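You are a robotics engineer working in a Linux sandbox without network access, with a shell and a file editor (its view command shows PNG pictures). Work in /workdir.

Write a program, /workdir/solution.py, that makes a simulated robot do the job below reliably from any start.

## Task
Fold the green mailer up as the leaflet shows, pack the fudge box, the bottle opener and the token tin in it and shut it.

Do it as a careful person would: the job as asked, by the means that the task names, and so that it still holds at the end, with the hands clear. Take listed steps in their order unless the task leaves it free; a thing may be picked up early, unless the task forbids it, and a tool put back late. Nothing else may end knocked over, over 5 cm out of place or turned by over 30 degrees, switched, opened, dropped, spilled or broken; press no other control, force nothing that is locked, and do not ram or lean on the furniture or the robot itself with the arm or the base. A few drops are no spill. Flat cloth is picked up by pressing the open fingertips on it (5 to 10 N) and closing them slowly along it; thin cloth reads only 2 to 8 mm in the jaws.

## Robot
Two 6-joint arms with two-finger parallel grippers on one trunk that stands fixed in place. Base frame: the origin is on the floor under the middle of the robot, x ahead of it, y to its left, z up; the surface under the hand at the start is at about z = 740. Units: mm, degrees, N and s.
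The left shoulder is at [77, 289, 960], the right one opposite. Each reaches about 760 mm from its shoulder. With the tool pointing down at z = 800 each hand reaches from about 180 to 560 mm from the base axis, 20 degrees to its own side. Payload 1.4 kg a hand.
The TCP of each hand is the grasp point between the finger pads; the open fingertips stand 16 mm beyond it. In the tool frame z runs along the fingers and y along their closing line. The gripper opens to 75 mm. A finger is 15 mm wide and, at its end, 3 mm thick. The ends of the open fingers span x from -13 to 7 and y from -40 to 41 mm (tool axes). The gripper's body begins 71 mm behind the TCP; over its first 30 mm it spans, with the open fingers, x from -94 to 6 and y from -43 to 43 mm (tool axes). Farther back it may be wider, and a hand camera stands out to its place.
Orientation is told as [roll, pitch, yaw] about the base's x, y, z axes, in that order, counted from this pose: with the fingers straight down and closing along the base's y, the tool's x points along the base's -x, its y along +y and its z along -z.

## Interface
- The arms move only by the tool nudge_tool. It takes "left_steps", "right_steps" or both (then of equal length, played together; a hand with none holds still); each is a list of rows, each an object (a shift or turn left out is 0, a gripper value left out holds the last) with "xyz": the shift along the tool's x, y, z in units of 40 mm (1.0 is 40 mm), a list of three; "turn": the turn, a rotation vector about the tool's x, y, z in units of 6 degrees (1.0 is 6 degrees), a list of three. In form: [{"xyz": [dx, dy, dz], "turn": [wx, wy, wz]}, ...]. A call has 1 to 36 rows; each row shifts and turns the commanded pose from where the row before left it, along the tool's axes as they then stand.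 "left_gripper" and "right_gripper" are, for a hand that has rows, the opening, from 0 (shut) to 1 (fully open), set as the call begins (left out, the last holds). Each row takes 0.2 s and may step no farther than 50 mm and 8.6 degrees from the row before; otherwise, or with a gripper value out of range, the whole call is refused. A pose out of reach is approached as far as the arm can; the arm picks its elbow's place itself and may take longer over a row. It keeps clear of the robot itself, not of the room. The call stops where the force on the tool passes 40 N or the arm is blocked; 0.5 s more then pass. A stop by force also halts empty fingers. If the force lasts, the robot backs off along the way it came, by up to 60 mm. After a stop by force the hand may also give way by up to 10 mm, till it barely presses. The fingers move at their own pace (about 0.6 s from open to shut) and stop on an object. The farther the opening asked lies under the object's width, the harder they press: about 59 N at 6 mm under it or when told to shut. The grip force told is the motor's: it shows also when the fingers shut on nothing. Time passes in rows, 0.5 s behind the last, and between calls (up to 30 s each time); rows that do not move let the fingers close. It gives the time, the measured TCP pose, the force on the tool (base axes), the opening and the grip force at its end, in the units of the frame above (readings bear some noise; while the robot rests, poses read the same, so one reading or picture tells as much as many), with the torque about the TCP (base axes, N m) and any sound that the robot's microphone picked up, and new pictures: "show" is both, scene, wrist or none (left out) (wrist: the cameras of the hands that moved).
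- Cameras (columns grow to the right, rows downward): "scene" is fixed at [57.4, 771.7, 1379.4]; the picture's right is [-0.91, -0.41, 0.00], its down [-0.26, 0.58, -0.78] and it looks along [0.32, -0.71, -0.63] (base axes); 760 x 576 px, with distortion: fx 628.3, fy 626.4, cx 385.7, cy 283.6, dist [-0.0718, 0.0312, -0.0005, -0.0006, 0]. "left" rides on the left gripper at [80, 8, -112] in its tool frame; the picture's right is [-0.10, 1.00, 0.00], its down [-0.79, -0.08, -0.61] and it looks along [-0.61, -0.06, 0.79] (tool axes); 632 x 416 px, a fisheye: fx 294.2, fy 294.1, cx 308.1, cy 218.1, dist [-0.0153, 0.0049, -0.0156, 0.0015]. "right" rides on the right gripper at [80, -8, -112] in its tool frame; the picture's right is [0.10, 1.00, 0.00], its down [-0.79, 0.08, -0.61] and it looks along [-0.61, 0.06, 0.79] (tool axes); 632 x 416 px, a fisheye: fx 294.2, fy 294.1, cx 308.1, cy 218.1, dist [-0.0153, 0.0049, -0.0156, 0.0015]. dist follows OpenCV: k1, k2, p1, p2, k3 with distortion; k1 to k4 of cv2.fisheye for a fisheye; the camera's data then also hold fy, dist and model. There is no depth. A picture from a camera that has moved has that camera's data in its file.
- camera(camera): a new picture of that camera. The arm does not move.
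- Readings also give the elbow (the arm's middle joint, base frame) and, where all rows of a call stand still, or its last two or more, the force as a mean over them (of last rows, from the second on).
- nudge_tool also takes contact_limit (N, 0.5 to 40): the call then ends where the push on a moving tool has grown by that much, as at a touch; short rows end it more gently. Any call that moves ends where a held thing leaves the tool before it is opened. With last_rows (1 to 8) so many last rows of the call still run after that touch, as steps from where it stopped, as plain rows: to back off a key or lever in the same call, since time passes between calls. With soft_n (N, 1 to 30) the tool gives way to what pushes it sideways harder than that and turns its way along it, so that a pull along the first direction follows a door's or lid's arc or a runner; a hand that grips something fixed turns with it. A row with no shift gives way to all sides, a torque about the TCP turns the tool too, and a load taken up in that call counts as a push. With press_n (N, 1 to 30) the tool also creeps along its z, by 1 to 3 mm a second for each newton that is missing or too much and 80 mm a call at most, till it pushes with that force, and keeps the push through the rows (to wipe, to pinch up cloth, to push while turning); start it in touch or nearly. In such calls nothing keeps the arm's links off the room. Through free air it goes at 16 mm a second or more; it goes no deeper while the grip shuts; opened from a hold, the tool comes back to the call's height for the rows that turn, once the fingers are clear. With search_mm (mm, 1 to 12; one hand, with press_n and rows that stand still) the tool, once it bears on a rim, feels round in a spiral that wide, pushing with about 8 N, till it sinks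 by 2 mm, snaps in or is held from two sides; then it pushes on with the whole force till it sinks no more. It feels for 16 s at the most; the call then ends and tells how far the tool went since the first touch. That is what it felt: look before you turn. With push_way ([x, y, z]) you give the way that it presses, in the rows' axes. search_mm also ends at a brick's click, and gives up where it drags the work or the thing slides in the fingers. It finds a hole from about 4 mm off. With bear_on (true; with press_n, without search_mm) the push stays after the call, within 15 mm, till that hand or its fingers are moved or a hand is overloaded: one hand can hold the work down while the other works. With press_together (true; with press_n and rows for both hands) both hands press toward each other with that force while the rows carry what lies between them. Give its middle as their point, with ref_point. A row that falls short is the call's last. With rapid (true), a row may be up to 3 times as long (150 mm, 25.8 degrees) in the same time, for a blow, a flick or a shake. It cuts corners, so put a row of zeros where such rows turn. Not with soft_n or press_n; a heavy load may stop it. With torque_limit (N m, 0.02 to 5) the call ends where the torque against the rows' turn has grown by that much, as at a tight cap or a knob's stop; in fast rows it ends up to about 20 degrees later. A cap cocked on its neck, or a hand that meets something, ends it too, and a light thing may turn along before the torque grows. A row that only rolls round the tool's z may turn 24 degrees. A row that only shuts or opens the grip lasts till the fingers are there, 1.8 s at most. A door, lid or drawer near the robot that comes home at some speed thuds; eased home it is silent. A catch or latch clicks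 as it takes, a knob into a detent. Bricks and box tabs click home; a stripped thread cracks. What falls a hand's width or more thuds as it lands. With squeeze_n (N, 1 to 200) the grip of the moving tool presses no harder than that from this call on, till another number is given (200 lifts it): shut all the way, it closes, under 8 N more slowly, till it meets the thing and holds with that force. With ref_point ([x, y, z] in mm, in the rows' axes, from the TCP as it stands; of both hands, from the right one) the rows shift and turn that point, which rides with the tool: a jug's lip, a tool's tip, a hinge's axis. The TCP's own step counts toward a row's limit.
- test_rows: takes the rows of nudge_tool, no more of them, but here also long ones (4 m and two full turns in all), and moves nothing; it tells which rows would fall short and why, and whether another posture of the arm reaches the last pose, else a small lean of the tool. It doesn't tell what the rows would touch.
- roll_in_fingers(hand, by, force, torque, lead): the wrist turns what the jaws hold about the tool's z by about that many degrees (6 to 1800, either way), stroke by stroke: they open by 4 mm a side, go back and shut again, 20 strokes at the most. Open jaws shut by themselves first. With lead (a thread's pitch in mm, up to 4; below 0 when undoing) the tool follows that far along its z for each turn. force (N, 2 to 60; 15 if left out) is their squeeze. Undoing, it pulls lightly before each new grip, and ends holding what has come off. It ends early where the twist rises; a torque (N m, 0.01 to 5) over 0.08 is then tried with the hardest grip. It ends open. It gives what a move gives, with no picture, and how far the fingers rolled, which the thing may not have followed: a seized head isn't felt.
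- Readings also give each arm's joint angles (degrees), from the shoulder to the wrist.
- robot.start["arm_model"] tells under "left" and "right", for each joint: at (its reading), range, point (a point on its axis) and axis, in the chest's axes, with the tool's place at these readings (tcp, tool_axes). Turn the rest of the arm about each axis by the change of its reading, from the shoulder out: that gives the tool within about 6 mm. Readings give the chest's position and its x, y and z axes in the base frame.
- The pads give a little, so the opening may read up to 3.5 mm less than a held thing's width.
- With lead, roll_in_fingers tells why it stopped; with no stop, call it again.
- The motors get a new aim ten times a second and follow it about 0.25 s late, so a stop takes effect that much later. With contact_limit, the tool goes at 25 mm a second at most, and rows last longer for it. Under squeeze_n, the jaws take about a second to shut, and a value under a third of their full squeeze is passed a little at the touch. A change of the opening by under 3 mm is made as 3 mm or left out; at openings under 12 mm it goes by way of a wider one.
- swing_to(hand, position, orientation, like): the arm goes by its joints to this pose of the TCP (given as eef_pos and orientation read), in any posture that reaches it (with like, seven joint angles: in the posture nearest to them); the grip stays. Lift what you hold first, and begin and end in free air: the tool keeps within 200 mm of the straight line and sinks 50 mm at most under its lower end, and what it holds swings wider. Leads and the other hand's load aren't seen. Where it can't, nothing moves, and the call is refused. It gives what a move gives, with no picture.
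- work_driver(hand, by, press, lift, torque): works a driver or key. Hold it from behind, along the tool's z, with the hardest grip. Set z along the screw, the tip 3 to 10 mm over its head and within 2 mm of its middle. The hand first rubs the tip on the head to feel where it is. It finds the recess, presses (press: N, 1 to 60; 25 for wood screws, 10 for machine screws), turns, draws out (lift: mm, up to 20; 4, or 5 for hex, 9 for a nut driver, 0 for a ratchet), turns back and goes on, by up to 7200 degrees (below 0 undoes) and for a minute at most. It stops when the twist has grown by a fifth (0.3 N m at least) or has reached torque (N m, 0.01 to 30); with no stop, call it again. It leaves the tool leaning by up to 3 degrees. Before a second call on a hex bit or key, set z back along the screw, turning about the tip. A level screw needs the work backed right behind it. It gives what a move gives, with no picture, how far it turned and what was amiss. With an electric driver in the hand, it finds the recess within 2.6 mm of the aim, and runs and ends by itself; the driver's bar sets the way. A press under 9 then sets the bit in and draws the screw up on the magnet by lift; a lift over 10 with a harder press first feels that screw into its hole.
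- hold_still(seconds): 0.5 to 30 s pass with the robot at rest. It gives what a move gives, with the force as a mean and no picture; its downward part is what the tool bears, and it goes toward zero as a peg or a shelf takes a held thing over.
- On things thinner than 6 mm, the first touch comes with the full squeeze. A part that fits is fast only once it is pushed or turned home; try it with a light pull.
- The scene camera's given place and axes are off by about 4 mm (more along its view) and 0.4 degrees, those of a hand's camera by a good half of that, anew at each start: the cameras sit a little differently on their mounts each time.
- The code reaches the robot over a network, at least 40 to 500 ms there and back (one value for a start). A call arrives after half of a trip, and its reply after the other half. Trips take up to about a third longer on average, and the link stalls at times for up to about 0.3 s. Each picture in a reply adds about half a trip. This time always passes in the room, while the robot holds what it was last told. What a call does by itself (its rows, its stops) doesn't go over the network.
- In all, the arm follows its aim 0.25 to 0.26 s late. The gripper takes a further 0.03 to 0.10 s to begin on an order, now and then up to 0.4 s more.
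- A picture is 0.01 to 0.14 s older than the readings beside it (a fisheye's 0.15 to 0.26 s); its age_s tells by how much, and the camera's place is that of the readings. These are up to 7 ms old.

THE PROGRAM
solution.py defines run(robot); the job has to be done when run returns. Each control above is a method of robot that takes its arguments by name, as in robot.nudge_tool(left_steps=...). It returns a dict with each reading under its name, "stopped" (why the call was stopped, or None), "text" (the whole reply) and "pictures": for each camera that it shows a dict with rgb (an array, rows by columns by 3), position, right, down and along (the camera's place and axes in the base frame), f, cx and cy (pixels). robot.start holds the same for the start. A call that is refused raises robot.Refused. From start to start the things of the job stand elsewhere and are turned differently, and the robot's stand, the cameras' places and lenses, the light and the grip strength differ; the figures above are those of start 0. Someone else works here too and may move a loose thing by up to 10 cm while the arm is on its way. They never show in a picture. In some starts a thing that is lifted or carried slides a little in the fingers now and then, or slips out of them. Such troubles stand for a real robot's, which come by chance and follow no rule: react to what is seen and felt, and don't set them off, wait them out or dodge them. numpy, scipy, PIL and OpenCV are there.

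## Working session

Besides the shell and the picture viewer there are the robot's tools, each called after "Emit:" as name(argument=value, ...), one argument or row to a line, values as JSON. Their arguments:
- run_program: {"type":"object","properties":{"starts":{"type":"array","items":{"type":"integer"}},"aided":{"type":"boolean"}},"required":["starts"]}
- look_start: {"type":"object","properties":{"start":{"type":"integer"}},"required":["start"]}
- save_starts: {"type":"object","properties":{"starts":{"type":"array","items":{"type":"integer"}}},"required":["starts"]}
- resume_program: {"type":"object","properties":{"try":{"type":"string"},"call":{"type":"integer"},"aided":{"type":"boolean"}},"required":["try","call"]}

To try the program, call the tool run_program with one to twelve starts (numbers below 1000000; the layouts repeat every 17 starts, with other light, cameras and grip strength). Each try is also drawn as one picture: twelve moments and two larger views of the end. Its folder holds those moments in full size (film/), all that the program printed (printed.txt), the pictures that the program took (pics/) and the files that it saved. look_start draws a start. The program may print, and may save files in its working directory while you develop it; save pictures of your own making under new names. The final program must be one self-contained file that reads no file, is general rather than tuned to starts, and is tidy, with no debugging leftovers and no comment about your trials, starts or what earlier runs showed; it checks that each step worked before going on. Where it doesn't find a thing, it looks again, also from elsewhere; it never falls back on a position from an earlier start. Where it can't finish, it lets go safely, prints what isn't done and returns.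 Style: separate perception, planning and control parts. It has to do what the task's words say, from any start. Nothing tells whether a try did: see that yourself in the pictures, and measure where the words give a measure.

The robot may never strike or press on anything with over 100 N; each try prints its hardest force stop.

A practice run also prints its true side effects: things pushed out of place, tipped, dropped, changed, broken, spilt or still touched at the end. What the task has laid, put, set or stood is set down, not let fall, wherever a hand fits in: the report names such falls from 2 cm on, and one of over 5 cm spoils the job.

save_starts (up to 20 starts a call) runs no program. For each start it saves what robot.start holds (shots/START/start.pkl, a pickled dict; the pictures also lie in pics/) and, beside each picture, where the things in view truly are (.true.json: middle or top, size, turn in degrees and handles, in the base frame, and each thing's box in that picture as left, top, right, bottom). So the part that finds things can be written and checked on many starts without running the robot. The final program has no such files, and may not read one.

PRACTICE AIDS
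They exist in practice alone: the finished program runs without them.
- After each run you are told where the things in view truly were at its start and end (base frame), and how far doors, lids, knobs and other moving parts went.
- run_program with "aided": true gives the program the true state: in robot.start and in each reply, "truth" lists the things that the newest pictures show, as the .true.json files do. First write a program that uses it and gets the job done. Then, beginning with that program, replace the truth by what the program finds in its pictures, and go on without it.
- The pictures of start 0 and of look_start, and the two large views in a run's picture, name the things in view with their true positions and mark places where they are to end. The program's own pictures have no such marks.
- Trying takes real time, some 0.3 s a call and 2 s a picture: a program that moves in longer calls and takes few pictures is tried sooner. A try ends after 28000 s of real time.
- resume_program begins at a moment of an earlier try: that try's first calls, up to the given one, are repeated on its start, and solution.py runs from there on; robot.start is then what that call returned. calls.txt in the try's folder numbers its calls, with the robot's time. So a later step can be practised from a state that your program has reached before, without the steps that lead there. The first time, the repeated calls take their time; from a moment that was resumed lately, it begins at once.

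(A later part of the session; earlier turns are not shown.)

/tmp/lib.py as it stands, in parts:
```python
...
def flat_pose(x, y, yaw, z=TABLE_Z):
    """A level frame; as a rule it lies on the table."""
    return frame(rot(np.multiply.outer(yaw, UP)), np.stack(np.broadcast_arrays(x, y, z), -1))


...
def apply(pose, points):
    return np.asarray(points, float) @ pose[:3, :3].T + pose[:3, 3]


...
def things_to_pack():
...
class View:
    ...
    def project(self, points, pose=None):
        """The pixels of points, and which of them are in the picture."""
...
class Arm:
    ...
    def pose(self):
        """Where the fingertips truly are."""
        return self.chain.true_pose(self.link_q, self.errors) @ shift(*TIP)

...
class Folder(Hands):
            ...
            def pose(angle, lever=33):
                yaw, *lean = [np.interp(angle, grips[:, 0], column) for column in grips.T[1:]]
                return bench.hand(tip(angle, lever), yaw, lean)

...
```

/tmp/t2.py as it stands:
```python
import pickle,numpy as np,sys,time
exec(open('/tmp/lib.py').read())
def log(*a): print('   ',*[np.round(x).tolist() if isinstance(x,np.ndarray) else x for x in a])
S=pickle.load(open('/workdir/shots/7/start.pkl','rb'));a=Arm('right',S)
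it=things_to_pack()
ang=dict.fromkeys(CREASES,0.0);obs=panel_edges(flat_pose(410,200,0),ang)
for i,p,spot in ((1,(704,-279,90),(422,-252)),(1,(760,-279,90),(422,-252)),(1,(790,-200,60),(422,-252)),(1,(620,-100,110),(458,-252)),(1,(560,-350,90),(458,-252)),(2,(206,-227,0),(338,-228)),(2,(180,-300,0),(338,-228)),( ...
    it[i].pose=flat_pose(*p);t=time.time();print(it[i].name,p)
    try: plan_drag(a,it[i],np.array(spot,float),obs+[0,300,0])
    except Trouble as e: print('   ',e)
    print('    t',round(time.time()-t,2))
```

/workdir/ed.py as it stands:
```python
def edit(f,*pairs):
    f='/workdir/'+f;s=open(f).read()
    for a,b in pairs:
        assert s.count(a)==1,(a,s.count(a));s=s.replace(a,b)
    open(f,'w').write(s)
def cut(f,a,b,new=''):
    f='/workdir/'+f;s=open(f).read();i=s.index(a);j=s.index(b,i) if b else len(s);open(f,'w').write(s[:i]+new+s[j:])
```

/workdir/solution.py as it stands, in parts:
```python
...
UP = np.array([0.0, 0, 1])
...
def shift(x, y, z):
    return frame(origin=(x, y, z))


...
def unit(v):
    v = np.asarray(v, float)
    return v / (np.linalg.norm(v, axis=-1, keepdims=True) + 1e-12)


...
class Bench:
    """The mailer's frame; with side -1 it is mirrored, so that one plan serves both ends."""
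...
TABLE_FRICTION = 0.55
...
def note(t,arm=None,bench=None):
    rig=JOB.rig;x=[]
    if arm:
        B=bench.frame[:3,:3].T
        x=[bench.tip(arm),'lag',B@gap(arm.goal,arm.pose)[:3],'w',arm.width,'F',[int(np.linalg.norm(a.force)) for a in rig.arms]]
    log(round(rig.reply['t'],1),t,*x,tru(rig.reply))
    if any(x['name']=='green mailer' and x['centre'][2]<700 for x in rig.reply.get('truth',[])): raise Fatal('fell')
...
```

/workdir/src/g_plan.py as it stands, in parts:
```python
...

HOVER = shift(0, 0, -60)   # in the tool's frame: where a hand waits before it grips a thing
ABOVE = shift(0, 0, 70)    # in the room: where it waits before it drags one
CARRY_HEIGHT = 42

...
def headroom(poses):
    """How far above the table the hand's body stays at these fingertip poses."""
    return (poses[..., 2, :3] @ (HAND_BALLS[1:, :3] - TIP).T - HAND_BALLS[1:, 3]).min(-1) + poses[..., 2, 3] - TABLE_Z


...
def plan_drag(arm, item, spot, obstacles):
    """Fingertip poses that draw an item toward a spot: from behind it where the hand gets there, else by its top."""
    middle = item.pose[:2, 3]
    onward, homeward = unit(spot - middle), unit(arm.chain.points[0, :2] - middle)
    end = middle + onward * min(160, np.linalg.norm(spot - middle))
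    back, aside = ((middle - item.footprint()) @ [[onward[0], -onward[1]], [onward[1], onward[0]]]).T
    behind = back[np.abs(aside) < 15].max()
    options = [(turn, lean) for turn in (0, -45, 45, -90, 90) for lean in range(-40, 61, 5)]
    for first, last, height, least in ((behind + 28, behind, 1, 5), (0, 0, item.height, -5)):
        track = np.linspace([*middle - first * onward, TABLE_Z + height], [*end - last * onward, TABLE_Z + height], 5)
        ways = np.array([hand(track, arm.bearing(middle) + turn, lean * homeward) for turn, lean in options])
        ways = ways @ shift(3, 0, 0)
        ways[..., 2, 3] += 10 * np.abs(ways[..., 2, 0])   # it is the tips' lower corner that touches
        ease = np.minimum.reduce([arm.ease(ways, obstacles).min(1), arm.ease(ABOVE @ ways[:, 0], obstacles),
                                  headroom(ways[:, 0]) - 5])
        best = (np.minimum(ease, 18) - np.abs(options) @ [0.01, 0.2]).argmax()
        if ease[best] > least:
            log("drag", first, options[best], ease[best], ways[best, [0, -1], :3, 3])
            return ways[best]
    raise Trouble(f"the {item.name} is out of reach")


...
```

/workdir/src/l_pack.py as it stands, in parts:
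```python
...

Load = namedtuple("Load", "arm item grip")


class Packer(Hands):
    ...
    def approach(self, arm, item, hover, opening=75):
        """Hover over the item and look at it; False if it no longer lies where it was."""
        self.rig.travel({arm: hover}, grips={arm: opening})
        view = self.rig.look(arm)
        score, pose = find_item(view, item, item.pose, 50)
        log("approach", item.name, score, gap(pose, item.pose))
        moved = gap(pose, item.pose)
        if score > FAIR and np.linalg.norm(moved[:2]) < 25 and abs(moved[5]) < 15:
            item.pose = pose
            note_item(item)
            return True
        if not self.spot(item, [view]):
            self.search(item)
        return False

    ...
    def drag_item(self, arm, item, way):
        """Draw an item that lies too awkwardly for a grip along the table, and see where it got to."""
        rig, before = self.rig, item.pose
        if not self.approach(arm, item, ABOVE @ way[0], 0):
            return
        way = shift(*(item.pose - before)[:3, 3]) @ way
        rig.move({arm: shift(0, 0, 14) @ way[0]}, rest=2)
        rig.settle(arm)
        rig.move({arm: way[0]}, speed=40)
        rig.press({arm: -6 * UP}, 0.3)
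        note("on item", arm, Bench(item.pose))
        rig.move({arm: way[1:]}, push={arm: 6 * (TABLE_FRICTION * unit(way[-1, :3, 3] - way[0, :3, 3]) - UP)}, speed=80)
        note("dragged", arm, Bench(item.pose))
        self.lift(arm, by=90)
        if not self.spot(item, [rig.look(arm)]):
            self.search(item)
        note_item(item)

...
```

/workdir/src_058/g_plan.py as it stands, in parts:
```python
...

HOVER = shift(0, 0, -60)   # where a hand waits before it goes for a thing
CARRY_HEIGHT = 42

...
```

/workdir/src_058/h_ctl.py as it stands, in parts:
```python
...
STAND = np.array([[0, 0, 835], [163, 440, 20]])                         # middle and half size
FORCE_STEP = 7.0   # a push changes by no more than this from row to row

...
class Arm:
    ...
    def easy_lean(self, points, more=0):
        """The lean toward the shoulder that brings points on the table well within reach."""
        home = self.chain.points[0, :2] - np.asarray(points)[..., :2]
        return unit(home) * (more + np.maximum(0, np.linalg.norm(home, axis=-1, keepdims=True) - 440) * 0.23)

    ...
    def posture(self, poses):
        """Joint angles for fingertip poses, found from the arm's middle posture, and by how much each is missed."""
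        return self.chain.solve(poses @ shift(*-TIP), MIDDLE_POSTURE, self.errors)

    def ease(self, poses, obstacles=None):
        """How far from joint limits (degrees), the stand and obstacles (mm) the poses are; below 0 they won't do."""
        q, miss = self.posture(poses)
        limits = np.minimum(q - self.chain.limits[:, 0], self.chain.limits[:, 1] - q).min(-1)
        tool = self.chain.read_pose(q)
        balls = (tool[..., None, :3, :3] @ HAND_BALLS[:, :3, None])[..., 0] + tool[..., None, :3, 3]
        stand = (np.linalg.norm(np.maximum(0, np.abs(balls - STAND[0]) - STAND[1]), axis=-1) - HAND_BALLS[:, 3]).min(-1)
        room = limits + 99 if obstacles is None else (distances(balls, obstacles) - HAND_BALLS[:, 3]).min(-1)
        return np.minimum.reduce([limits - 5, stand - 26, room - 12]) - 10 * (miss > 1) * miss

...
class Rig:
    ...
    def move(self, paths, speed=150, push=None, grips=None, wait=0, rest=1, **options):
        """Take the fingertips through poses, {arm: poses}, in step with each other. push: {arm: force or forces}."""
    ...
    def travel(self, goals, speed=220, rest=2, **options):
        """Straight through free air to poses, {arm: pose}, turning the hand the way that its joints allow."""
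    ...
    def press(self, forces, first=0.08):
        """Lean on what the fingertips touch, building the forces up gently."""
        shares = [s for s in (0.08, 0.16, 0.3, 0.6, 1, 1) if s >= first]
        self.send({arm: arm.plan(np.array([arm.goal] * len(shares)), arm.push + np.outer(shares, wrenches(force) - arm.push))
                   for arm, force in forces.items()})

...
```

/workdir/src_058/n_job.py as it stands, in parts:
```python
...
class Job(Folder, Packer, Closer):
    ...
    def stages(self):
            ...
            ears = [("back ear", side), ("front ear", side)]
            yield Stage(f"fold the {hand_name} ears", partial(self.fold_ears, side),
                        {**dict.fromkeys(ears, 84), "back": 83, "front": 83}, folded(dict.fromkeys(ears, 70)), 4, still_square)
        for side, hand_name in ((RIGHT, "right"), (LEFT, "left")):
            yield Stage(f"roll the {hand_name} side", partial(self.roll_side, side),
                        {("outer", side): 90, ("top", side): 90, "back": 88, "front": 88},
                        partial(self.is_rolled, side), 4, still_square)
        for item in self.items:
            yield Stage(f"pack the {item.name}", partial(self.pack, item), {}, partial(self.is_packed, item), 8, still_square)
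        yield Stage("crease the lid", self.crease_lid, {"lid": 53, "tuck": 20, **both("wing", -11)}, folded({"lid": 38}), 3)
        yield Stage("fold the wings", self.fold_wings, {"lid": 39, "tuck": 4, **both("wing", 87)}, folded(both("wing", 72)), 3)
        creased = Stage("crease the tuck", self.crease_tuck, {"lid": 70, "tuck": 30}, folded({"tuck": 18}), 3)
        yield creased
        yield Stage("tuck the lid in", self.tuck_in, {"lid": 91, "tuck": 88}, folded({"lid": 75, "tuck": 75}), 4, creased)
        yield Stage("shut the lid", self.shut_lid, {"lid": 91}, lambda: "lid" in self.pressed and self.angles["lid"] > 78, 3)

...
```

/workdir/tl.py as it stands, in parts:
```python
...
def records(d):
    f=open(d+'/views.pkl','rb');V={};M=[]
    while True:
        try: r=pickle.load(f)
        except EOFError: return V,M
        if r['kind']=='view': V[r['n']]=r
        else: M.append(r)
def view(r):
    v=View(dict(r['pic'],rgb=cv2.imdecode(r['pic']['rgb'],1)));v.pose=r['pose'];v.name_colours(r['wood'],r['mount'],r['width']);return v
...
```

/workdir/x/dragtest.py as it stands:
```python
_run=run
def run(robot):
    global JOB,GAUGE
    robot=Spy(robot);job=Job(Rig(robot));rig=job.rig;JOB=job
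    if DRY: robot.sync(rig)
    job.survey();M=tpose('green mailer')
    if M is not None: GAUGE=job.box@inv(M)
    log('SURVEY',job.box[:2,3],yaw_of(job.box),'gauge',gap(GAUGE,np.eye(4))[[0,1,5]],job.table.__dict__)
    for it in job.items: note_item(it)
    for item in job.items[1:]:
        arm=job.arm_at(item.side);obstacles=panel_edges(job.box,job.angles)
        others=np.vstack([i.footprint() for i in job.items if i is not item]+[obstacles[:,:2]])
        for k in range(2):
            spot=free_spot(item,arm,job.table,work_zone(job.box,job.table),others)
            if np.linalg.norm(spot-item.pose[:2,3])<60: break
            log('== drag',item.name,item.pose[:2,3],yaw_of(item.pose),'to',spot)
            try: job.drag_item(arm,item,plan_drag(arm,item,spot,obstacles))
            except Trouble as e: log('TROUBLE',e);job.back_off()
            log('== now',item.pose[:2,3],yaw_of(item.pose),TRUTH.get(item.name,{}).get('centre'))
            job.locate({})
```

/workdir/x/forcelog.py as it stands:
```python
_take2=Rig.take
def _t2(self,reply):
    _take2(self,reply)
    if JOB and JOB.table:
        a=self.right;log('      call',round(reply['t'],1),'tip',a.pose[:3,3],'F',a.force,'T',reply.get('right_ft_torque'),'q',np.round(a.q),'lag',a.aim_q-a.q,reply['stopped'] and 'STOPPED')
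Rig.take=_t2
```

```bash
cd /workdir; for s in 118 135 126; do echo "#### $s"; sed -n '/^== drag/,$p' runs/060_start$s/log.txt | grep -v "^fit\|SEEN\|ERR " | cut -c1-200 | head -24; done
```

```text
#### 118
== drag bottle opener [699.0, -268.9] -10.0 to [458.0, -420.0]
drag 68.34 [-90, 45] 18.31 [[756.8, -229.6, 741.0], [597.5, -329.5, 741.0]]
      call 106.8 tip [754.7, -229.3, 815.0] F [-8.8, -0.4, 1.2] T [0.01, 0.08, 0.05] q [2.0, 79.0, 27.0, 31.0, 90.0, 89.0] lag [-0.3, 2.2, -1.8, 0.4, 0.4, 0.8] None
approach bottle opener 0.48 [-11.2, 11.1, 0.0, 0.0, 0.0, 0.0]
   item err bottle opener [-10.7, 8.8, 2.8] z 748.0 tilt 0
      call 109.4 tip [742.2, -222.5, 755.0] F [-2.9, -2.4, 6.8] T [0.04, -0.08, 0.03] q [3.0, 79.0, 42.0, 17.0, 91.0, 91.0] lag [0.6, 2.6, -1.4, -0.3, 0.7, 0.3] STOPPED
STOP stopped in row 5 (right hand): the force on the tool passed its limit at 40 N (the readings are from after the stop); the commanded pose is now the measured one []
      call 110.3 tip [739.4, -222.8, 752.0] F [10.8, -0.4, -2.7] T [0.04, 0.0, 0.0] q [3.0, 78.0, 44.0, 16.0, 91.0, 91.0] lag [0.6, 3.0, -2.6, 0.0, 0.8, 0.3] None
      call 111.2 tip [739.7, -222.2, 750.7] F [1.9, 0.4, -0.3] T [-0.02, 0.01, 0.0] q [3.0, 79.0, 43.0, 17.0, 91.0, 91.0] lag [0.0, -0.2, 0.4, -0.3, 0.0, 0.0] None
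TROUBLE stopped in row 5 (right hand): the force on the tool passed its limit at 40 N (the readings are from after the stop); the commanded pose is now the measured one
      call 113.7 tip [690.5, -225.2, 796.4] F [10.1, 0.5, -1.6] T [0.01, 0.12, 0.04] q [3.0, 59.0, 72.0, 8.0, 91.0, 91.0] lag [0.2, -1.6, 0.9, -1.1, 0.5, 0.5] None
      call 115.3 tip [691.3, -254.1, 897.0] F [-0.7, 0.6, -3.7] T [0.01, -0.06, -0.08] q [-1.0, 50.0, 65.0, 24.0, 88.0, 88.0] lag [-0.2, -1.3, -1.4, 1.5, -0.6, -0.5] None
== now [687.8, -257.8] -10.0 [699.0, -274.0, 748.0]
      call 120.0 tip [370.0, -232.3, 959.6] F [7.2, 0.7, 2.0] T [0.05, -0.03, -0.05] q [10.0, 23.0, 78.0, 82.0, 91.0, 11.0] lag [0.5, -1.2, 0.7, 0.7, 0.5, -0.5] None
== drag bottle opener [687.8, -257.8] -10.0 to [458.0, -420.0]
drag 61.2 [-90, 40] 19.87 [[737.6, -219.5, 741.0], [584.0, -327.9, 741.0]]
      call 126.3 tip [732.4, -219.7, 801.5] F [-8.2, -0.0, 1.1] T [-0.02, 0.06, 0.06] q [2.0, 80.0, 25.0, 39.0, 90.0, 89.0] lag [-0.3, 0.2, 0.5, -1.2, 0.5, 0.7] None
approach bottle opener 0.42 [-23.1, 7.1, 0.0, 0.0, 0.0, -6.0]
   item err bottle opener [-33.9, 15.9, -3.2] z 748.0 tilt 0
      call 128.5 tip [716.2, -219.9, 775.7] F [0.8, -1.9, 3.4] T [-0.04, 0.03, 0.05] q [3.0, 70.0, 54.0, 17.0, 91.0, 90.0] lag [0.8, 2.0, -2.0, 0.1, 0.3, 0.5] None
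      call 129.5 tip [716.9, -209.2, 760.4] F [-12.0, -1.7, 3.1] T [-0.02, -0.08, -0.07] q [4.0, 73.0, 51.0, 18.0, 90.0, 90.0] lag [0.5, 1.6, -1.3, 1.0, -0.4, -0.5] None
      call 130.8 tip [715.2, -209.8, 756.2] F [-12.5, 0.1, 2.5] T [0.0, -0.07, -0.08] q [3.0, 73.0, 51.0, 18.0, 90.0, 90.0] lag [-0.3, 1.6, -1.5, 1.3, -0.3, -0.4] None
      call 131.8 tip [714.3, -212.1, 755.1] F [-10.9, 0.2, 2.1] T [0.06, -0.1, 0.04] q [3.0, 73.0, 51.0, 19.0, 90.0, 90.0] lag [-0.3, 1.5, -1.4, 1.2, 0.6, -0.3] None
      call 133.1 tip [714.0, -214.1, 743.1] F [-12.9, -1.0, 3.7] T [0.08, 0.09, 0.01] q [3.0, 74.0, 51.0, 17.0, 91.0, 90.0] lag [-0.2, 1.6, -1.2, -0.9, 0.3, -0.5] None
#### 135
== drag bottle opener [699.0, -268.9] -10.0 to [458.0, -420.0]
drag 68.34 [-90, 45] 17.42 [[756.8, -229.6, 741.0], [597.5, -329.5, 741.0]]
      call 107.0 tip [753.4, -229.5, 812.4] F [-9.2, -0.1, 1.3] T [0.04, 0.09, 0.1] q [2.0, 80.0, 27.0, 32.0, 90.0, 89.0] lag [-0.3, 2.4, -2.6, 0.1, 0.6, 0.8] None
approach bottle opener 0.5 [-20.9, 13.8, 0.0, 0.0, 0.0, 0.0]
spot bottle opener 0.5 [677.3, -255.8] -14.0
      call 112.7 tip [367.1, -231.0, 959.8] F [6.3, 0.9, 2.3] T [0.04, -0.05, -0.01] q [11.0, 23.0, 79.0, 82.0, 91.0, 11.0] lag [0.2, -0.5, -0.1, 0.9, 0.5, -0.8] None
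spot bottle opener 0.44 [644.5, -284.6] -6.0
      call 116.1 tip [301.2, -382.1, 949.0] F [5.0, -1.2, 1.9] T [0.03, 0.08, -0.02] q [-15.0, 8.0, 100.0, 75.0, 92.0, -15.0] lag [-0.3, -0.8, 0.4, -0.1, 0.1, -0.9] None
spot bottle opener 0.42 [651.6, -283.3] -20.0
      call 121.3 tip [329.8, -401.1, 950.5] F [4.5, 0.2, 1.9] T [-0.04, 0.01, -0.02] q [-11.0, 4.0, 104.0, 74.0, 91.0, -96.0] lag [-0.4, -0.6, 0.2, -0.3, -0.4, -0.7] None
spot bottle opener 0.62 [646.4, -278.7] -16.0
== now [646.4, -278.7] -16.0 [647.0, -284.0, 748.0]
      call 126.6 tip [369.1, -230.4, 957.3] F [-7.1, -1.9, -3.2] T [-0.02, -0.08, 0.05] q [10.0, 24.0, 78.0, 82.0, 90.0, 11.0] lag [0.5, 1.2, -1.6, 0.6, -0.2, 1.0] None
== drag bottle opener [646.4, -278.7] -16.0 to [458.0, -420.0]
drag 59.67 [-90, 30] 23.59 [[694.1, -239.9, 741.0], [543.7, -352.7, 741.0]]
      call 132.5 tip [694.2, -238.6, 813.7] F [-11.3, -0.2, 0.7] T [-0.01, 0.08, 0.08] q [1.0, 71.0, 36.0, 45.0, 90.0, 90.0] lag [-0.4, 2.3, -2.6, -0.0, 0.5, 0.3] None
approach bottle opener 0.59 [1.0, -0.3, 0.0, 0.0, 0.0, 2.0]
   item err bottle opener [0.9, -1.5, -0.2] z 748.0 tilt 0
      call 134.6 tip [692.6, -240.7, 746.4] F [1.0, 0.5, 1.5] T [0.03, 0.08, 0.05] q [1.0, 77.0, 39.0, 38.0, 91.0, 90.0] lag [-0.5, 0.6, 1.3, -1.2, 0.1, 0.0] None
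      call 135.7 tip [692.4, -241.5, 745.4] F [4.1, 1.2, -1.1] T [-0.01, 0.08, -0.04] q [1.0, 77.0, 38.0, 38.0, 90.0, 89.0] lag [-0.4, -1.9, 1.9, -1.6, -0.7, -0.8] None
      call 137.0 tip [692.9, -240.6, 745.9] F [11.3, 1.4, -2.7] T [-0.03, 0.05, -0.06] q [1.0, 76.0, 40.0, 37.0, 90.0, 89.0] lag [-0.4, -2.2, 1.0, -0.6, -0.5, -0.6] None
      call 138.1 tip [698.3, -241.3, 760.2] F [-2.6, 0.2, -3.0] T [0.07, -0.07, 0.01] q [1.0, 75.0, 39.0, 37.0, 90.0, 89.0] lag [-0.3, -1.6, -1.5, 1.2, 0.7, -0.5] None
      call 139.6 tip [696.0, -243.0, 743.6] F [-2.1, -1.1, 2.4] T [0.07, 0.06, 0.01] q [1.0, 77.0, 40.0, 35.0, 90.0, 89.0] lag [-0.2, 1.9, -0.4, -0.3, 0.5, -0.5] None
      call 141.1 tip [697.1, -244.3, 743.4] F [-12.7, 0.0, 11.7] T [0.03, -0.02, -0.04] q [1.0, 77.0, 40.0, 35.0, 91.0, 89.0] lag [-0.1, 4.6, 0.8, 1.1, 1.7, -0.8] None
#### 126
== drag bottle opener [702.7, -286.1] 92.0 to [422.0, -492.0]
drag 53.87 [-90, 40] 22.26 [[746.1, -251.3, 741.0], [594.5, -362.5, 741.0]]
      call 105.0 tip [743.6, -249.7, 809.5] F [-12.0, 0.6, 0.9] T [-0.03, 0.12, 0.07] q [1.0, 73.0, 37.0, 30.0, 91.0, 91.0] lag [-0.4, 2.2, -3.4, 0.3, 0.5, 0.7] None
approach bottle opener 0.68 [4.0, 1.1, 0.0, 0.0, 0.0, -2.0]
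   item err bottle opener [-0.3, -1.8, 0.0] z 748.0 tilt 0
      call 106.8 tip [748.3, -251.0, 748.0] F [-11.7, 0.2, 2.2] T [0.02, 0.09, 0.06] q [1.0, 83.0, 31.0, 27.0, 91.0, 91.0] lag [-0.0, 0.3, 0.2, -1.7, 0.6, 0.7] None
      call 107.9 tip [749.9, -251.0, 749.3] F [4.5, -0.2, -1.4] T [-0.09, 0.1, 0.0] q [1.0, 83.0, 32.0, 26.0, 90.0, 91.0] lag [-0.0, -1.9, 1.7, -1.8, -0.7, 0.7] None
      call 108.9 tip [750.3, -250.2, 749.8] F [12.5, 0.1, -2.9] T [-0.11, 0.12, 0.02] q [1.0, 82.0, 33.0, 25.0, 90.0, 91.0] lag [-0.0, -2.3, 1.6, -1.1, -0.6, 0.6] None
      call 110.0 tip [750.0, -249.9, 752.3] F [11.7, 0.9, -3.8] T [-0.06, -0.07, 0.0] q [1.0, 82.0, 33.0, 26.0, 90.0, 91.0] lag [-0.0, -2.6, 1.7, 0.7, -0.6, 0.7] None
      call 111.2 tip [750.5, -250.6, 741.9] F [-11.6, 0.3, 3.4] T [-0.08, 0.13, -0.02] q [1.0, 85.0, 30.0, 26.0, 90.0, 91.0] lag [0.0, 0.4, 0.9, -2.4, -0.6, 0.6] None
      call 112.7 tip [751.3, -247.5, 741.0] F [-12.1, -0.2, 9.8] T [-0.06, -0.04, -0.12] q [1.0, 85.0, 30.0, 26.0, 90.0, 91.0] lag [-0.1, 3.1, 2.5, -0.3, 0.5, -0.2] None
112.7 on item [37.5, -44.7, 1.0] lag [-2.6, 1.3, 0.0] w 0.0 F [5, 15] M=[503.0, -48.0, 741.0, 42.0, 0]
      call 115.9 tip [607.4, -363.9, 742.8] F [7.3, 2.0, 1.9] T [0.02, 0.09, -0.09] q [-14.0, 52.0, 101.0, -14.0, 82.0, 79.0] lag [-1.3, 0.6, 2.5, 4.8, 2.0, -1.9] None
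115.9 dragged [-79.0, 99.3, 2.8] lag [2.6, 9.0, -1.8] w 0.0 F [5, 7] M=[503.0, -48.0, 741.0, 42.0, 0]
      call 118.3 tip [598.7, -362.9, 831.4] F [-1.5, 0.3, -3.0] T [-0.03, -0.07, -0.08] q [-14.0, 38.0, 100.0, 4.0, 81.0, 79.0] lag [-0.1, -1.0, -1.2, 1.4, -0.5, -0.2] None
spot bottle opener 0.74 [559.3, -384.6] 108.0
   item err bottle opener [-3.7, -0.6, 0.0] z 748.0 tilt 0
== now [559.3, -384.6] 108.0 [560.0, -380.0, 748.0]
      call 123.4 tip [368.9, -229.8, 960.7] F [-0.5, -0.4, -3.2] T [0.1, -0.05, -0.1] q [12.0, 21.0, 81.0, 80.0, 91.0, 13.0] lag [0.2, -1.3, -0.5, 0.1, 0.7, -0.9] None
== drag bottle opener [559.3, -384.6] 108.0 to [422.0, -492.0]
drag 51.16 [-90, 10] 21.86 [[600.1, -350.2, 741.0], [452.0, -466.0, 741.0]]
      call 129.6 tip [600.6, -349.7, 813.2] F [-10.6, 1.8, -0.2] T [0.06, 0.04, 0.05] q [-9.0, 60.0, 50.0, 60.0, 91.0, 91.0] lag [-0.4, 1.2, -0.4, -1.1, 0.4, 0.9] None
approach bottle opener 0.47 [0.0, 0.0, 0.0, 0.0, 0.0, -2.0]
   item err bottle opener [-3.7, -0.6, -2.0] z 748.0 tilt 0
```

```bash
cd /workdir && sed -n 1,34p src/f_see.py; cat src/e_cam.py; cat vis.py | head -40
```

```text
# ======================================================================
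# Perception: the table, the things on it and the mailer
# ======================================================================

def best_match(view, parts, plane, reach, cell, yaws):
    """Search a plane near its origin for a flat shape. Returns a score (1 at best) and the shape's pose."""
    height, band = parts[0].top, int(7 / cell) + 1
    half = int((max(np.linalg.norm(o, axis=1).max() for part in parts for o in part.outlines) + 25) / cell) + band
    nx, ny = np.int32(np.broadcast_to(reach, 2) / cell) + half
    y, x = np.mgrid[-ny:ny + 1, -nx:nx + 1] * cell
    colours = view.colours_at(apply(plane, np.dstack([x, y, np.full(x.shape, height)])))
    own = [np.float32(np.where(colours == UNSEEN, 0.3, np.isin(colours, part.colours))) for part in parts]
    foreign = np.maximum(own[0], 0.6 * np.float32(~np.isin(colours, [UNSEEN, WOOD, GREEN])))
    eye = apply(inv(plane), view.pose[:3, 3]) if np.max(reach) < 60 else 1e6 * UP
    best = -1, plane
    for yaw in yaws:
        masks = np.zeros((len(parts), 2 * half + 1, 2 * half + 1), np.uint8)
        for mask, part in zip(masks, parts):
            for outline in part.outlines:
                corners = np.asarray(outline) @ rot(yaw * UP)[:2, :2].T - eye[:2]
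                corners = np.vstack([eye[:2] + corners * (eye[2] - height) / (eye[2] - z) for z in (part.bottom, part.top)])
                cv2.fillConvexPoly(mask, cv2.convexHull(np.int32((corners / cell + half) * 8)), 1, shift=3)
        whole = masks.max(0)
        ring = cv2.dilate(whole, cv2.getStructuringElement(cv2.MORPH_ELLIPSE, (2 * band + 1,) * 2)) - whole
        score = sum(weight * cv2.matchTemplate(image, np.float32(mask / mask.sum()), cv2.TM_CCORR)
                    for weight, image, mask in zip([part.weight for part in parts] + [-1], own + [foreign], [*masks, ring]))
        if score.max() > best[0]:
            row, column = np.unravel_index(score.argmax(), score.shape)
            best = score.max(), plane @ flat_pose((column + half - nx) * cell, (row + half - ny) * cell, yaw, 0)
    return best




# ======================================================================
# Perception: cameras and colours
# ======================================================================

# colour, then log(red / green) and log(green / blue) beyond those of the table
PALETTE = np.array([[WOOD, 0, 0], [WOOD, .06, .18], [WOOD, .12, .36], [WOOD, -.04, -.11], [GREEN, -.6, -.12],
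                    [CREAM, -.17, -.15], [BROWN, .23, .08], [BROWN, .16, -.08], [RED, .6, -.3], [RED, .25, -.35],
                    [GREY, -.13, -.28], [GREY, -.25, -.42], [GREY, -.35, -.3]])
FINGER = np.array([[8, -1, 17], [-14, -1, 17], [8, 4, 17], [8, 23, -44], [8, -1, -71], [8, 23, -71], [-90, -1, -53],
                   [-90, 23, -53]])
PALM = np.array([[x, y, z] for x in (-96, 8) for y in (-62, 62) for z in (-69, -112)])
FINGER_CORNERS = np.array([[6.5, -39, 15], [6.5, 39, 15]])


class View:
    """A picture from a hand's camera; pose is the camera's frame (right, down, along)."""

    def __init__(self, picture):
        self.rgb = np.asarray(picture["rgb"], np.float32)
        self.focal = np.array([picture["f"], picture.get("fy", picture["f"])])
        self.centre = np.array([picture["cx"], picture["cy"]])
        self.dist = np.array(picture.get("dist", np.zeros(4)), float)
        axes = Rotation.from_matrix(np.array([picture[k] for k in ("right", "down", "along")]).T).as_matrix()
        self.pose = frame(axes, picture["position"])
        self.colours = self.greenness = None

    def project(self, points, pose=None):
        """The pixels of points, and which of them are in the picture."""
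        pose = self.pose if pose is None else pose
        x, y, z = np.moveaxis((np.asarray(points, float) - pose[..., None, :3, 3]) @ pose[..., :3, :3], -1, 0)
        k, r = self.dist, np.hypot(x, y) + 1e-9
        angle = np.arctan2(r, z)
        a = np.minimum(angle, 1.3) ** 2
        scale = angle * (1 + a * (k[0] + a * (k[1] + a * (k[2] + a * k[3])))) / r
        uv = np.stack([x * scale, y * scale], -1) * self.focal + self.centre
        return uv, (angle < 1.05) & np.all((uv > 2) & (uv < np.array(self.rgb.shape[1::-1]) - 3), -1)

    def colours_at(self, points):
        uv, seen = self.project(points)
        return sample(self.colours, uv, cv2.INTER_NEAREST) * seen

    def name_colours(self, wood, mount, opening):
        """Give each pixel its colour's name, except on the hand itself. Returns the table's tint, judged here if None."""
        logs = np.log(cv2.GaussianBlur(self.rgb, (0, 0), 1) + 3)
        tint = logs[..., :2] - logs[..., 1:]
        clear = np.uint8(logs.max(-1) > 2.9)
        for part in (PALM, FINGER + [0, opening / 2, 0], (FINGER + [0, opening / 2, 0]) * [1, -1, 1]):
            points = np.linspace(part[:, None], part, 6).reshape(-1, 3)
            hull = cv2.convexHull(np.int32(self.project(points, mount)[0]))
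            cv2.polylines(cv2.fillConvexPoly(clear, hull, 0), [hull], True, 0, 5)
        if wood is None:
            wood = np.median(tint[(tint > [0.2, 0.45]).all(-1) & (logs[..., 1] > 3.5) & (clear > 0)], 0)
        tint -= wood
        nearest = (tint @ np.float32(PALETTE[:, 1:].T) - np.float32((PALETTE[:, 1:] ** 2).sum(1) / 2)).argmax(-1)
        self.colours, self.greenness = np.uint8(PALETTE[:, 0])[nearest] * clear, -tint[..., 0]
        return wood


def sample(image, uv, how=cv2.INTER_LINEAR):
    uv = np.float32(uv)
    return cv2.remap(image, uv[..., 0], uv[..., 1], how).reshape(uv.shape[:-1] + image.shape[2:])


def finger_tips(view, mount):
    """Pixels of the two open fingertips, near where the camera's nominal mount puts them; None if unclear."""
    found = []
    for side in (-1, 1):
        tip, inside = view.project([FINGER_CORNERS[(side + 1) // 2], [-6, side * 39, -14]], mount)[0]
        corner = np.round(tip).astype(int) - 30
        patch = cv2.GaussianBlur(view.rgb[corner[1]:corner[1] + 90, corner[0]:corner[0] + 60], (0, 0), 0.6)
        u, v = np.round(inside).astype(int) - corner
        finger = np.median(patch[v - 3:v + 4, u - 3:u + 4].reshape(-1, 3), 0)
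        around = patch[12:18, 18:42].reshape(-1, 3)
        contrast = np.median(around, 0) - finger
        share = (patch - finger) @ contrast / (contrast @ contrast + 1e-6)
        if np.linalg.norm(contrast) < 20 or share[12:18, 18:42].std() > 0.15:
            return None
        labels = ndimage.label(ndimage.binary_opening(share < 0.5, np.ones((2, 2))))[0]
        rows, cols = np.nonzero((labels == labels[v, u]) & (labels > 0))
        if not len(rows):
            return None
        near = rows < rows.min() + 4
        seen = corner + [cols[near].mean(), rows[near].mean() - 2]
        if np.linalg.norm(seen - tip) > 14:
            return None
        found.append(seen)
    return np.array(found)
"""vis.py RUN STAGEPREFIX [n]: draws the fit (red) and the truth (blue) on the colour names"""
import sys;sys.path.insert(0,'/workdir');from tl import *
import lib
d=glob.glob('/workdir/runs/'+sys.argv[1]+'*')[0];V,M=records(d)
ms=[m for m in M if m['stage'][:2]==sys.argv[2]];m=ms[int(sys.argv[3]) if len(sys.argv)>3 else -1]
vs=[view(V[n]) for n in m['views']];r=measure_mailer(vs,m['box'],m['angles'],m['changes'],0.33)
def st(b,a): return np.array([*b[:2,3],yaw_of(b)]+[a.get(k,m['angles'][k]) for k in CREASES])
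out=[]
for v in vs:
    im=cv2.resize(np.uint8(v.rgb)[...,::-1],None,fx=1.5,fy=1.5)
    for s,c in ((st(m['M'],m['A']),(255,80,0)),)+(((st(*r),(0,0,255)),) if r else ()):
        uv,seen=v.project(place_points(mailer_poses(s),EDGE_PANEL,EDGE_POINTS))
        for p in uv[seen]: cv2.circle(im,tuple(np.int32(p*1.5)),1,c,-1)
    for p in Silhouette(v).rim: cv2.circle(im,tuple(np.int32(p*1.5)),1,(0,255,255),-1)
    out.append(im)
cv2.imwrite('/tmp/v.png',np.hstack(out))
print(m['changes'],{k:(round(r[1][k]),round(m['A'][k])) for k in m['A']})
```

```bash
cd /workdir && cat tl.py; cat > /tmp/t4.py <<'E'
import sys;sys.path.insert(0,'/workdir');from tl import *
out=[]
for d in ('060_start118','060_start135','060_start126'):
    V,M=records('/workdir/runs/'+d)
    ns=[n for n in V if V[n]['t']>100 and V[n]['arm']=='right' and V[n]['pose'][0,3]>560][:2]
    for n in ns:
        r=V[n];v=view(r);t=[x for x in r['truth'] if x['name']=='bottle opener'][0]
        P=r['gauge']@flat_pose(*t['centre'][:2],t['yaw']);it=things_to_pack()[1]
        im=np.uint8(v.rgb)[...,::-1].copy()
        for part in it.parts:
            uv=v.project(apply(P,np.c_[np.array(part.outlines[0]),[part.top]*4]))[0];cv2.polylines(im,[np.int32(uv)],True,(255,255,0),1)
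        col=np.uint8([[0,0,0],[90,140,190],[0,160,0],[200,255,255],[20,40,100],[0,0,255],[160,160,160]])[v.colours]
        print(d,n,r['t'],t['centre'],t['yaw'],np.round(v.pose[:3,3]),t.get('box'))
        out.append(np.hstack([im[80:330,:400],col[80:330,:400]]))
cv2.imwrite('/tmp/w.png',np.vstack([np.hstack(out[i:i+2]) for i in range(0,len(out)-1,2)]))
E
python3 /tmp/t4.py
```

```text
import sys,pickle,glob,time;sys.path.insert(0,'/tmp')
from lib import *
np.set_printoptions(precision=1,suppress=True,linewidth=170)
COL=np.array([[0,0,0],[60,130,200],[60,160,40],[180,255,255],[255,0,255],[0,0,255],[160,160,160]],np.uint8)
def survey(d):
    S=pickle.load(open(d+'/views.pkl','rb'));T={};V=[];wood={}
    for s in S:
        for t in s['truth'] or []: T[t['name']]=t
    st=pickle.load(open('shots/0/start.pkl','rb'))
    for s in S[1:]:
        v=View(s['pic']);v.pose=s['pose'];v.arm=s['arm'];wood[v.arm]=v.name_colours(wood.get(v.arm),Arm(v.arm,st).mount,75);V.append(v)
    return V,T
def records(d):
    f=open(d+'/views.pkl','rb');V={};M=[]
    while True:
        try: r=pickle.load(f)
        except EOFError: return V,M
        if r['kind']=='view': V[r['n']]=r
        else: M.append(r)
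def view(r):
    v=View(dict(r['pic'],rgb=cv2.imdecode(r['pic']['rgb'],1)));v.pose=r['pose'];v.name_colours(r['wood'],r['mount'],r['width']);return v
def draw(v,box=None,angles=None,lab=False):
    im=np.ascontiguousarray(COL[v.colours] if lab else np.uint8(v.rgb)[...,::-1])
    if box is not None:
        P=panel_poses(angles)
        for (n,p),e in zip(P.items(),EDGES):
            uv=v.project(apply(box@p,np.c_[e,np.full(len(e),1.3)]))[0];cv2.polylines(im,[np.int32(uv*4)],True,(255,0,255),1,cv2.LINE_AA,2)
    return im
def misses(v,box,angles,scale=2):
    s=Silhouette(v);st=np.array([*box[:2,3],yaw_of(box)]+[angles[k] for k in CREASES]);pa,pt,rim,way,m=s.pairs(mailer_poses(st))
    im=draw(v);x0,y0=np.maximum(0,s.rim.min(0)-15).astype(int);x1,y1=(s.rim.max(0)+15).astype(int)
    im=cv2.resize(np.uint8(np.clip(im*1.4,0,255)),None,fx=scale,fy=scale,interpolation=cv2.INTER_CUBIC);P=panel_poses(angles)
    for (n,p),e in zip(P.items(),EDGES):
        uv=v.project(apply(box@p,np.c_[e,np.full(len(e),1.3)]))[0];cv2.polylines(im,[np.int32((uv+.5)*4*scale)],True,(255,0,255),1,cv2.LINE_AA,2)
    uv=v.project(place_points(mailer_poses(st),pa,pt))[0]
    for a,b,k in zip(uv,rim,m):
        if k>2: cv2.line(im,tuple(np.int32((a+.5)*scale).tolist()),tuple(np.int32((b+.5)*scale).tolist()),(255,255,0),1)
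    out=np.zeros((300*scale,320*scale,3),np.uint8);c=im[y0*scale:y1*scale,x0*scale:x1*scale][:300*scale,:320*scale];out[:c.shape[0],:c.shape[1]]=c;return out
060_start118 23 106.8 [699.0, -274.0, 748.0] -14.0 [ 657. -152.  901.] None
060_start118 26 126.3 [699.0, -274.0, 748.0] -14.0 [ 644. -144.  898.] None
060_start135 23 107.0 [699.0, -274.0, 748.0] -14.0 [ 655. -153.  898.] None
060_start135 32 132.5 [647.0, -284.0, 748.0] -15.0 [ 621. -160.  920.] None
060_start126 23 105.0 [704.0, -279.0, 748.0] 90.0 [ 655. -173.  902.] None
060_start126 27 129.6 [560.0, -380.0, 748.0] 108.0 [ 585. -267.  936.] None
```

View /tmp/w.png

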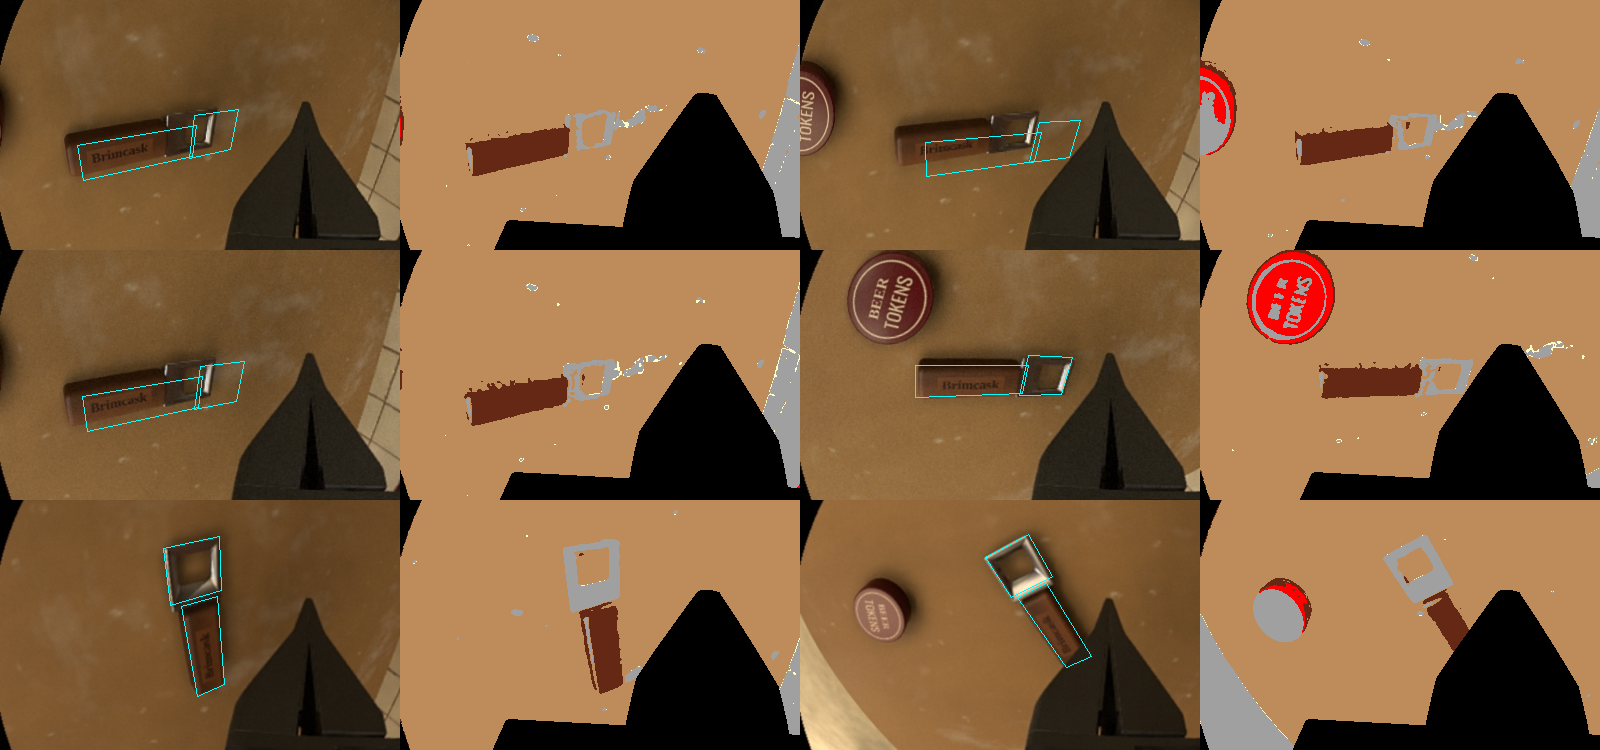

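```bash
cd /workdir && python3 - <<'E'
from ed import edit
edit('src/h_ctl.py',('''        limits = np.minimum(q - self.chain.limits[:, 0], self.chain.limits[:, 1] - q).min(-1)
''','''        limits = (np.minimum(q - self.chain.limits[:, 0], self.chain.limits[:, 1] - q) - JOINT_MARGINS).min(-1)
'''),('np.minimum.reduce([limits - 5, stand - 26, room - 12])','np.minimum.reduce([limits, stand - 26, room - 12])'),
('''FORCE_STEP = 7.0''','''JOINT_MARGINS = np.array([5, 5, 20, 5, 5, 5])                           # a nearly straight elbow makes the arm sway
FORCE_STEP = 7.0'''))
edit('src/g_plan.py',('''        ease = np.minimum.reduce([arm.ease(ways, obstacles).min(1), arm.ease(ABOVE @ ways[:, 0], obstacles),
                                  headroom(ways[:, 0]) - 5])
''','''        ways = np.concatenate([[shift(0, 0, 70), shift(0, 0, 30)] @ ways[:, 1::-1], ways], axis=1)
        ease = np.minimum(arm.ease(ways, obstacles), headroom(ways) - 5).min(1)
'''),
('''HOVER = shift(0, 0, -60)   # in the tool's frame: where a hand waits before it grips a thing
ABOVE = shift(0, 0, 70)    # in the room: where it waits before it drags one
''','''HOVER = shift(0, 0, -60)   # where a hand waits before it goes for a thing
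'''),
('''    """Fingertip poses that draw an item toward a spot: from behind it where the hand gets there, else by its top."""
''','''    """Fingertip poses that draw an item toward a spot: from behind it where the hand gets there, else by its top.
    The first two lie in the air: over the item, and over the place to touch down."""
'''),
('ways[best, [0, -1], :3, 3])','ways[best, [2, -1], :3, 3], arm.posture(ways[best, :3])[0][:, 2])'))
s=open('src/l_pack.py').read()
a=s.index('        rig, before = self.rig, item.pose');b=s.index('        note("dragged"')
s=s[:a]+'''        rig, before = self.rig, item.pose
        if not self.approach(arm, item, way[0], 0):
            return
        way = shift(*(item.pose - before)[:3, 3]) @ way
        rig.move({arm: way[1:3]}, speed=50, rest=2)
        rig.press({arm: -DRAG * UP}, 0.3)
        note("on item", arm, Bench(item.pose))
        rig.move({arm: way[3:]}, push={arm: DRAG * (TABLE_FRICTION * unit(way[-1, :3, 3] - way[2, :3, 3]) - UP)}, speed=80)
'''+s[b:]
s=s.replace('''Load = namedtuple("Load", "arm item grip")
''','''Load = namedtuple("Load", "arm item grip")
DRAG = 6.5   # how hard the fingertips bear down as they draw a thing along
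''').replace("self.rig.travel({arm: hover}, grips={arm: opening})","self.rig.travel({arm: hover}, speed=180, rest=3, grips={arm: opening})")
open('src/l_pack.py','w').write(s)
edit('src/n_job.py',('partial(self.is_packed, item), 8,','partial(self.is_packed, item), 12,'))
E
./mk -16 0 99 free nodry; python3 /tmp/t2.py | grep -v "    t "; grep -n "easy_lean" src/*.py;  sed 's/for item in job.items\[1:\]/for item in job.items[1:2]/' x/dragtest.py >> solution.py; cat x/forcelog.py >> solution.py
```

```text
bottle opener (704, -279, 90)
    drag 41.12992559521588 (90, 40) 18.473159667119006 [[745.0, -286.0, 741.0], [558.0, -268.0, 741.0]] [69.0, 41.0, 40.0]
bottle opener (760, -279, 90)
    drag 0 (-90, 45) 19.471003710493257 [[760.0, -276.0, 757.0], [600.0, -263.0, 757.0]] [66.0, 42.0, 41.0]
bottle opener (790, -200, 60)
    drag 0 (-90, 60) 10.849364905389166 [[790.0, -197.0, 757.0], [631.0, -219.0, 757.0]] [69.0, 44.0, 41.0]
bottle opener (620, -100, 110)
    drag 51.89277909516093 (-90, 30) 24.170270241686552 [[657.0, -62.0, 741.0], [520.0, -190.0, 741.0]] [68.0, 46.0, 47.0]
bottle opener (560, -350, 90)
    drag 52.98415731525259 (-90, 10) 18.394740365951932 [[599.0, -384.0, 741.0], [476.0, -266.0, 741.0]] [67.0, 51.0, 53.0]
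token tin (206, -227, 0)
    drag 0 (0, -25) 15.744842630886708 [[204.0, -228.0, 762.0], [336.0, -229.0, 762.0]] [114.0, 125.0, 126.0]
token tin (180, -300, 0)
    drag 0 (0, -30) 10.384312161821128 [[177.0, -300.0, 764.0], [323.0, -234.0, 764.0]] [120.0, 132.0, 132.0]
token tin (236, -382, 0)
    drag 0 (-45, -10) 19.94885013242299 [[235.0, -379.0, 759.0], [395.0, -381.0, 759.0]] [121.0, 133.0, 135.0]
token tin (150, -300, 0)
    the token tin is out of reach
fudge box (230, -330, 10)
    drag 0 (-45, -15) 18.94514365490646 [[228.0, -328.0, 759.0], [387.0, -346.0, 759.0]] [120.0, 134.0, 135.0]
token tin (720, -100, 0)
    drag 0 (-90, 45) 25.95224845870804 [[719.0, -97.0, 757.0], [579.0, -175.0, 757.0]] [70.0, 50.0, 50.0]
src/h_ctl.py:61:    def easy_lean(self, points, more=0):
src/k_fold.py:18:            ways[arm] = hand(track, -30 * arm.outward, arm.easy_lean(track) + [0, 12 if arm is rig.left else -20])
```

```bash
cd /workdir && python3 - <<'E'
from ed import edit
edit('src/h_ctl.py',('def easy_lean(self, points, more=0):','def easy_lean(self, points):'),
('return unit(home) * (more + np.maximum(0, np.linalg.norm(home, axis=-1, keepdims=True) - 440) * 0.23)','return unit(home) * np.maximum(0, np.linalg.norm(home, axis=-1, keepdims=True) - 440) * 0.23'))
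edit('x/dragtest.py',('for k in range(2)','for k in range(1)'))
E
./mk -16 0 99 free nodry; cat x/dragtest.py x/forcelog.py >> solution.py
```

```text
(no output)
```

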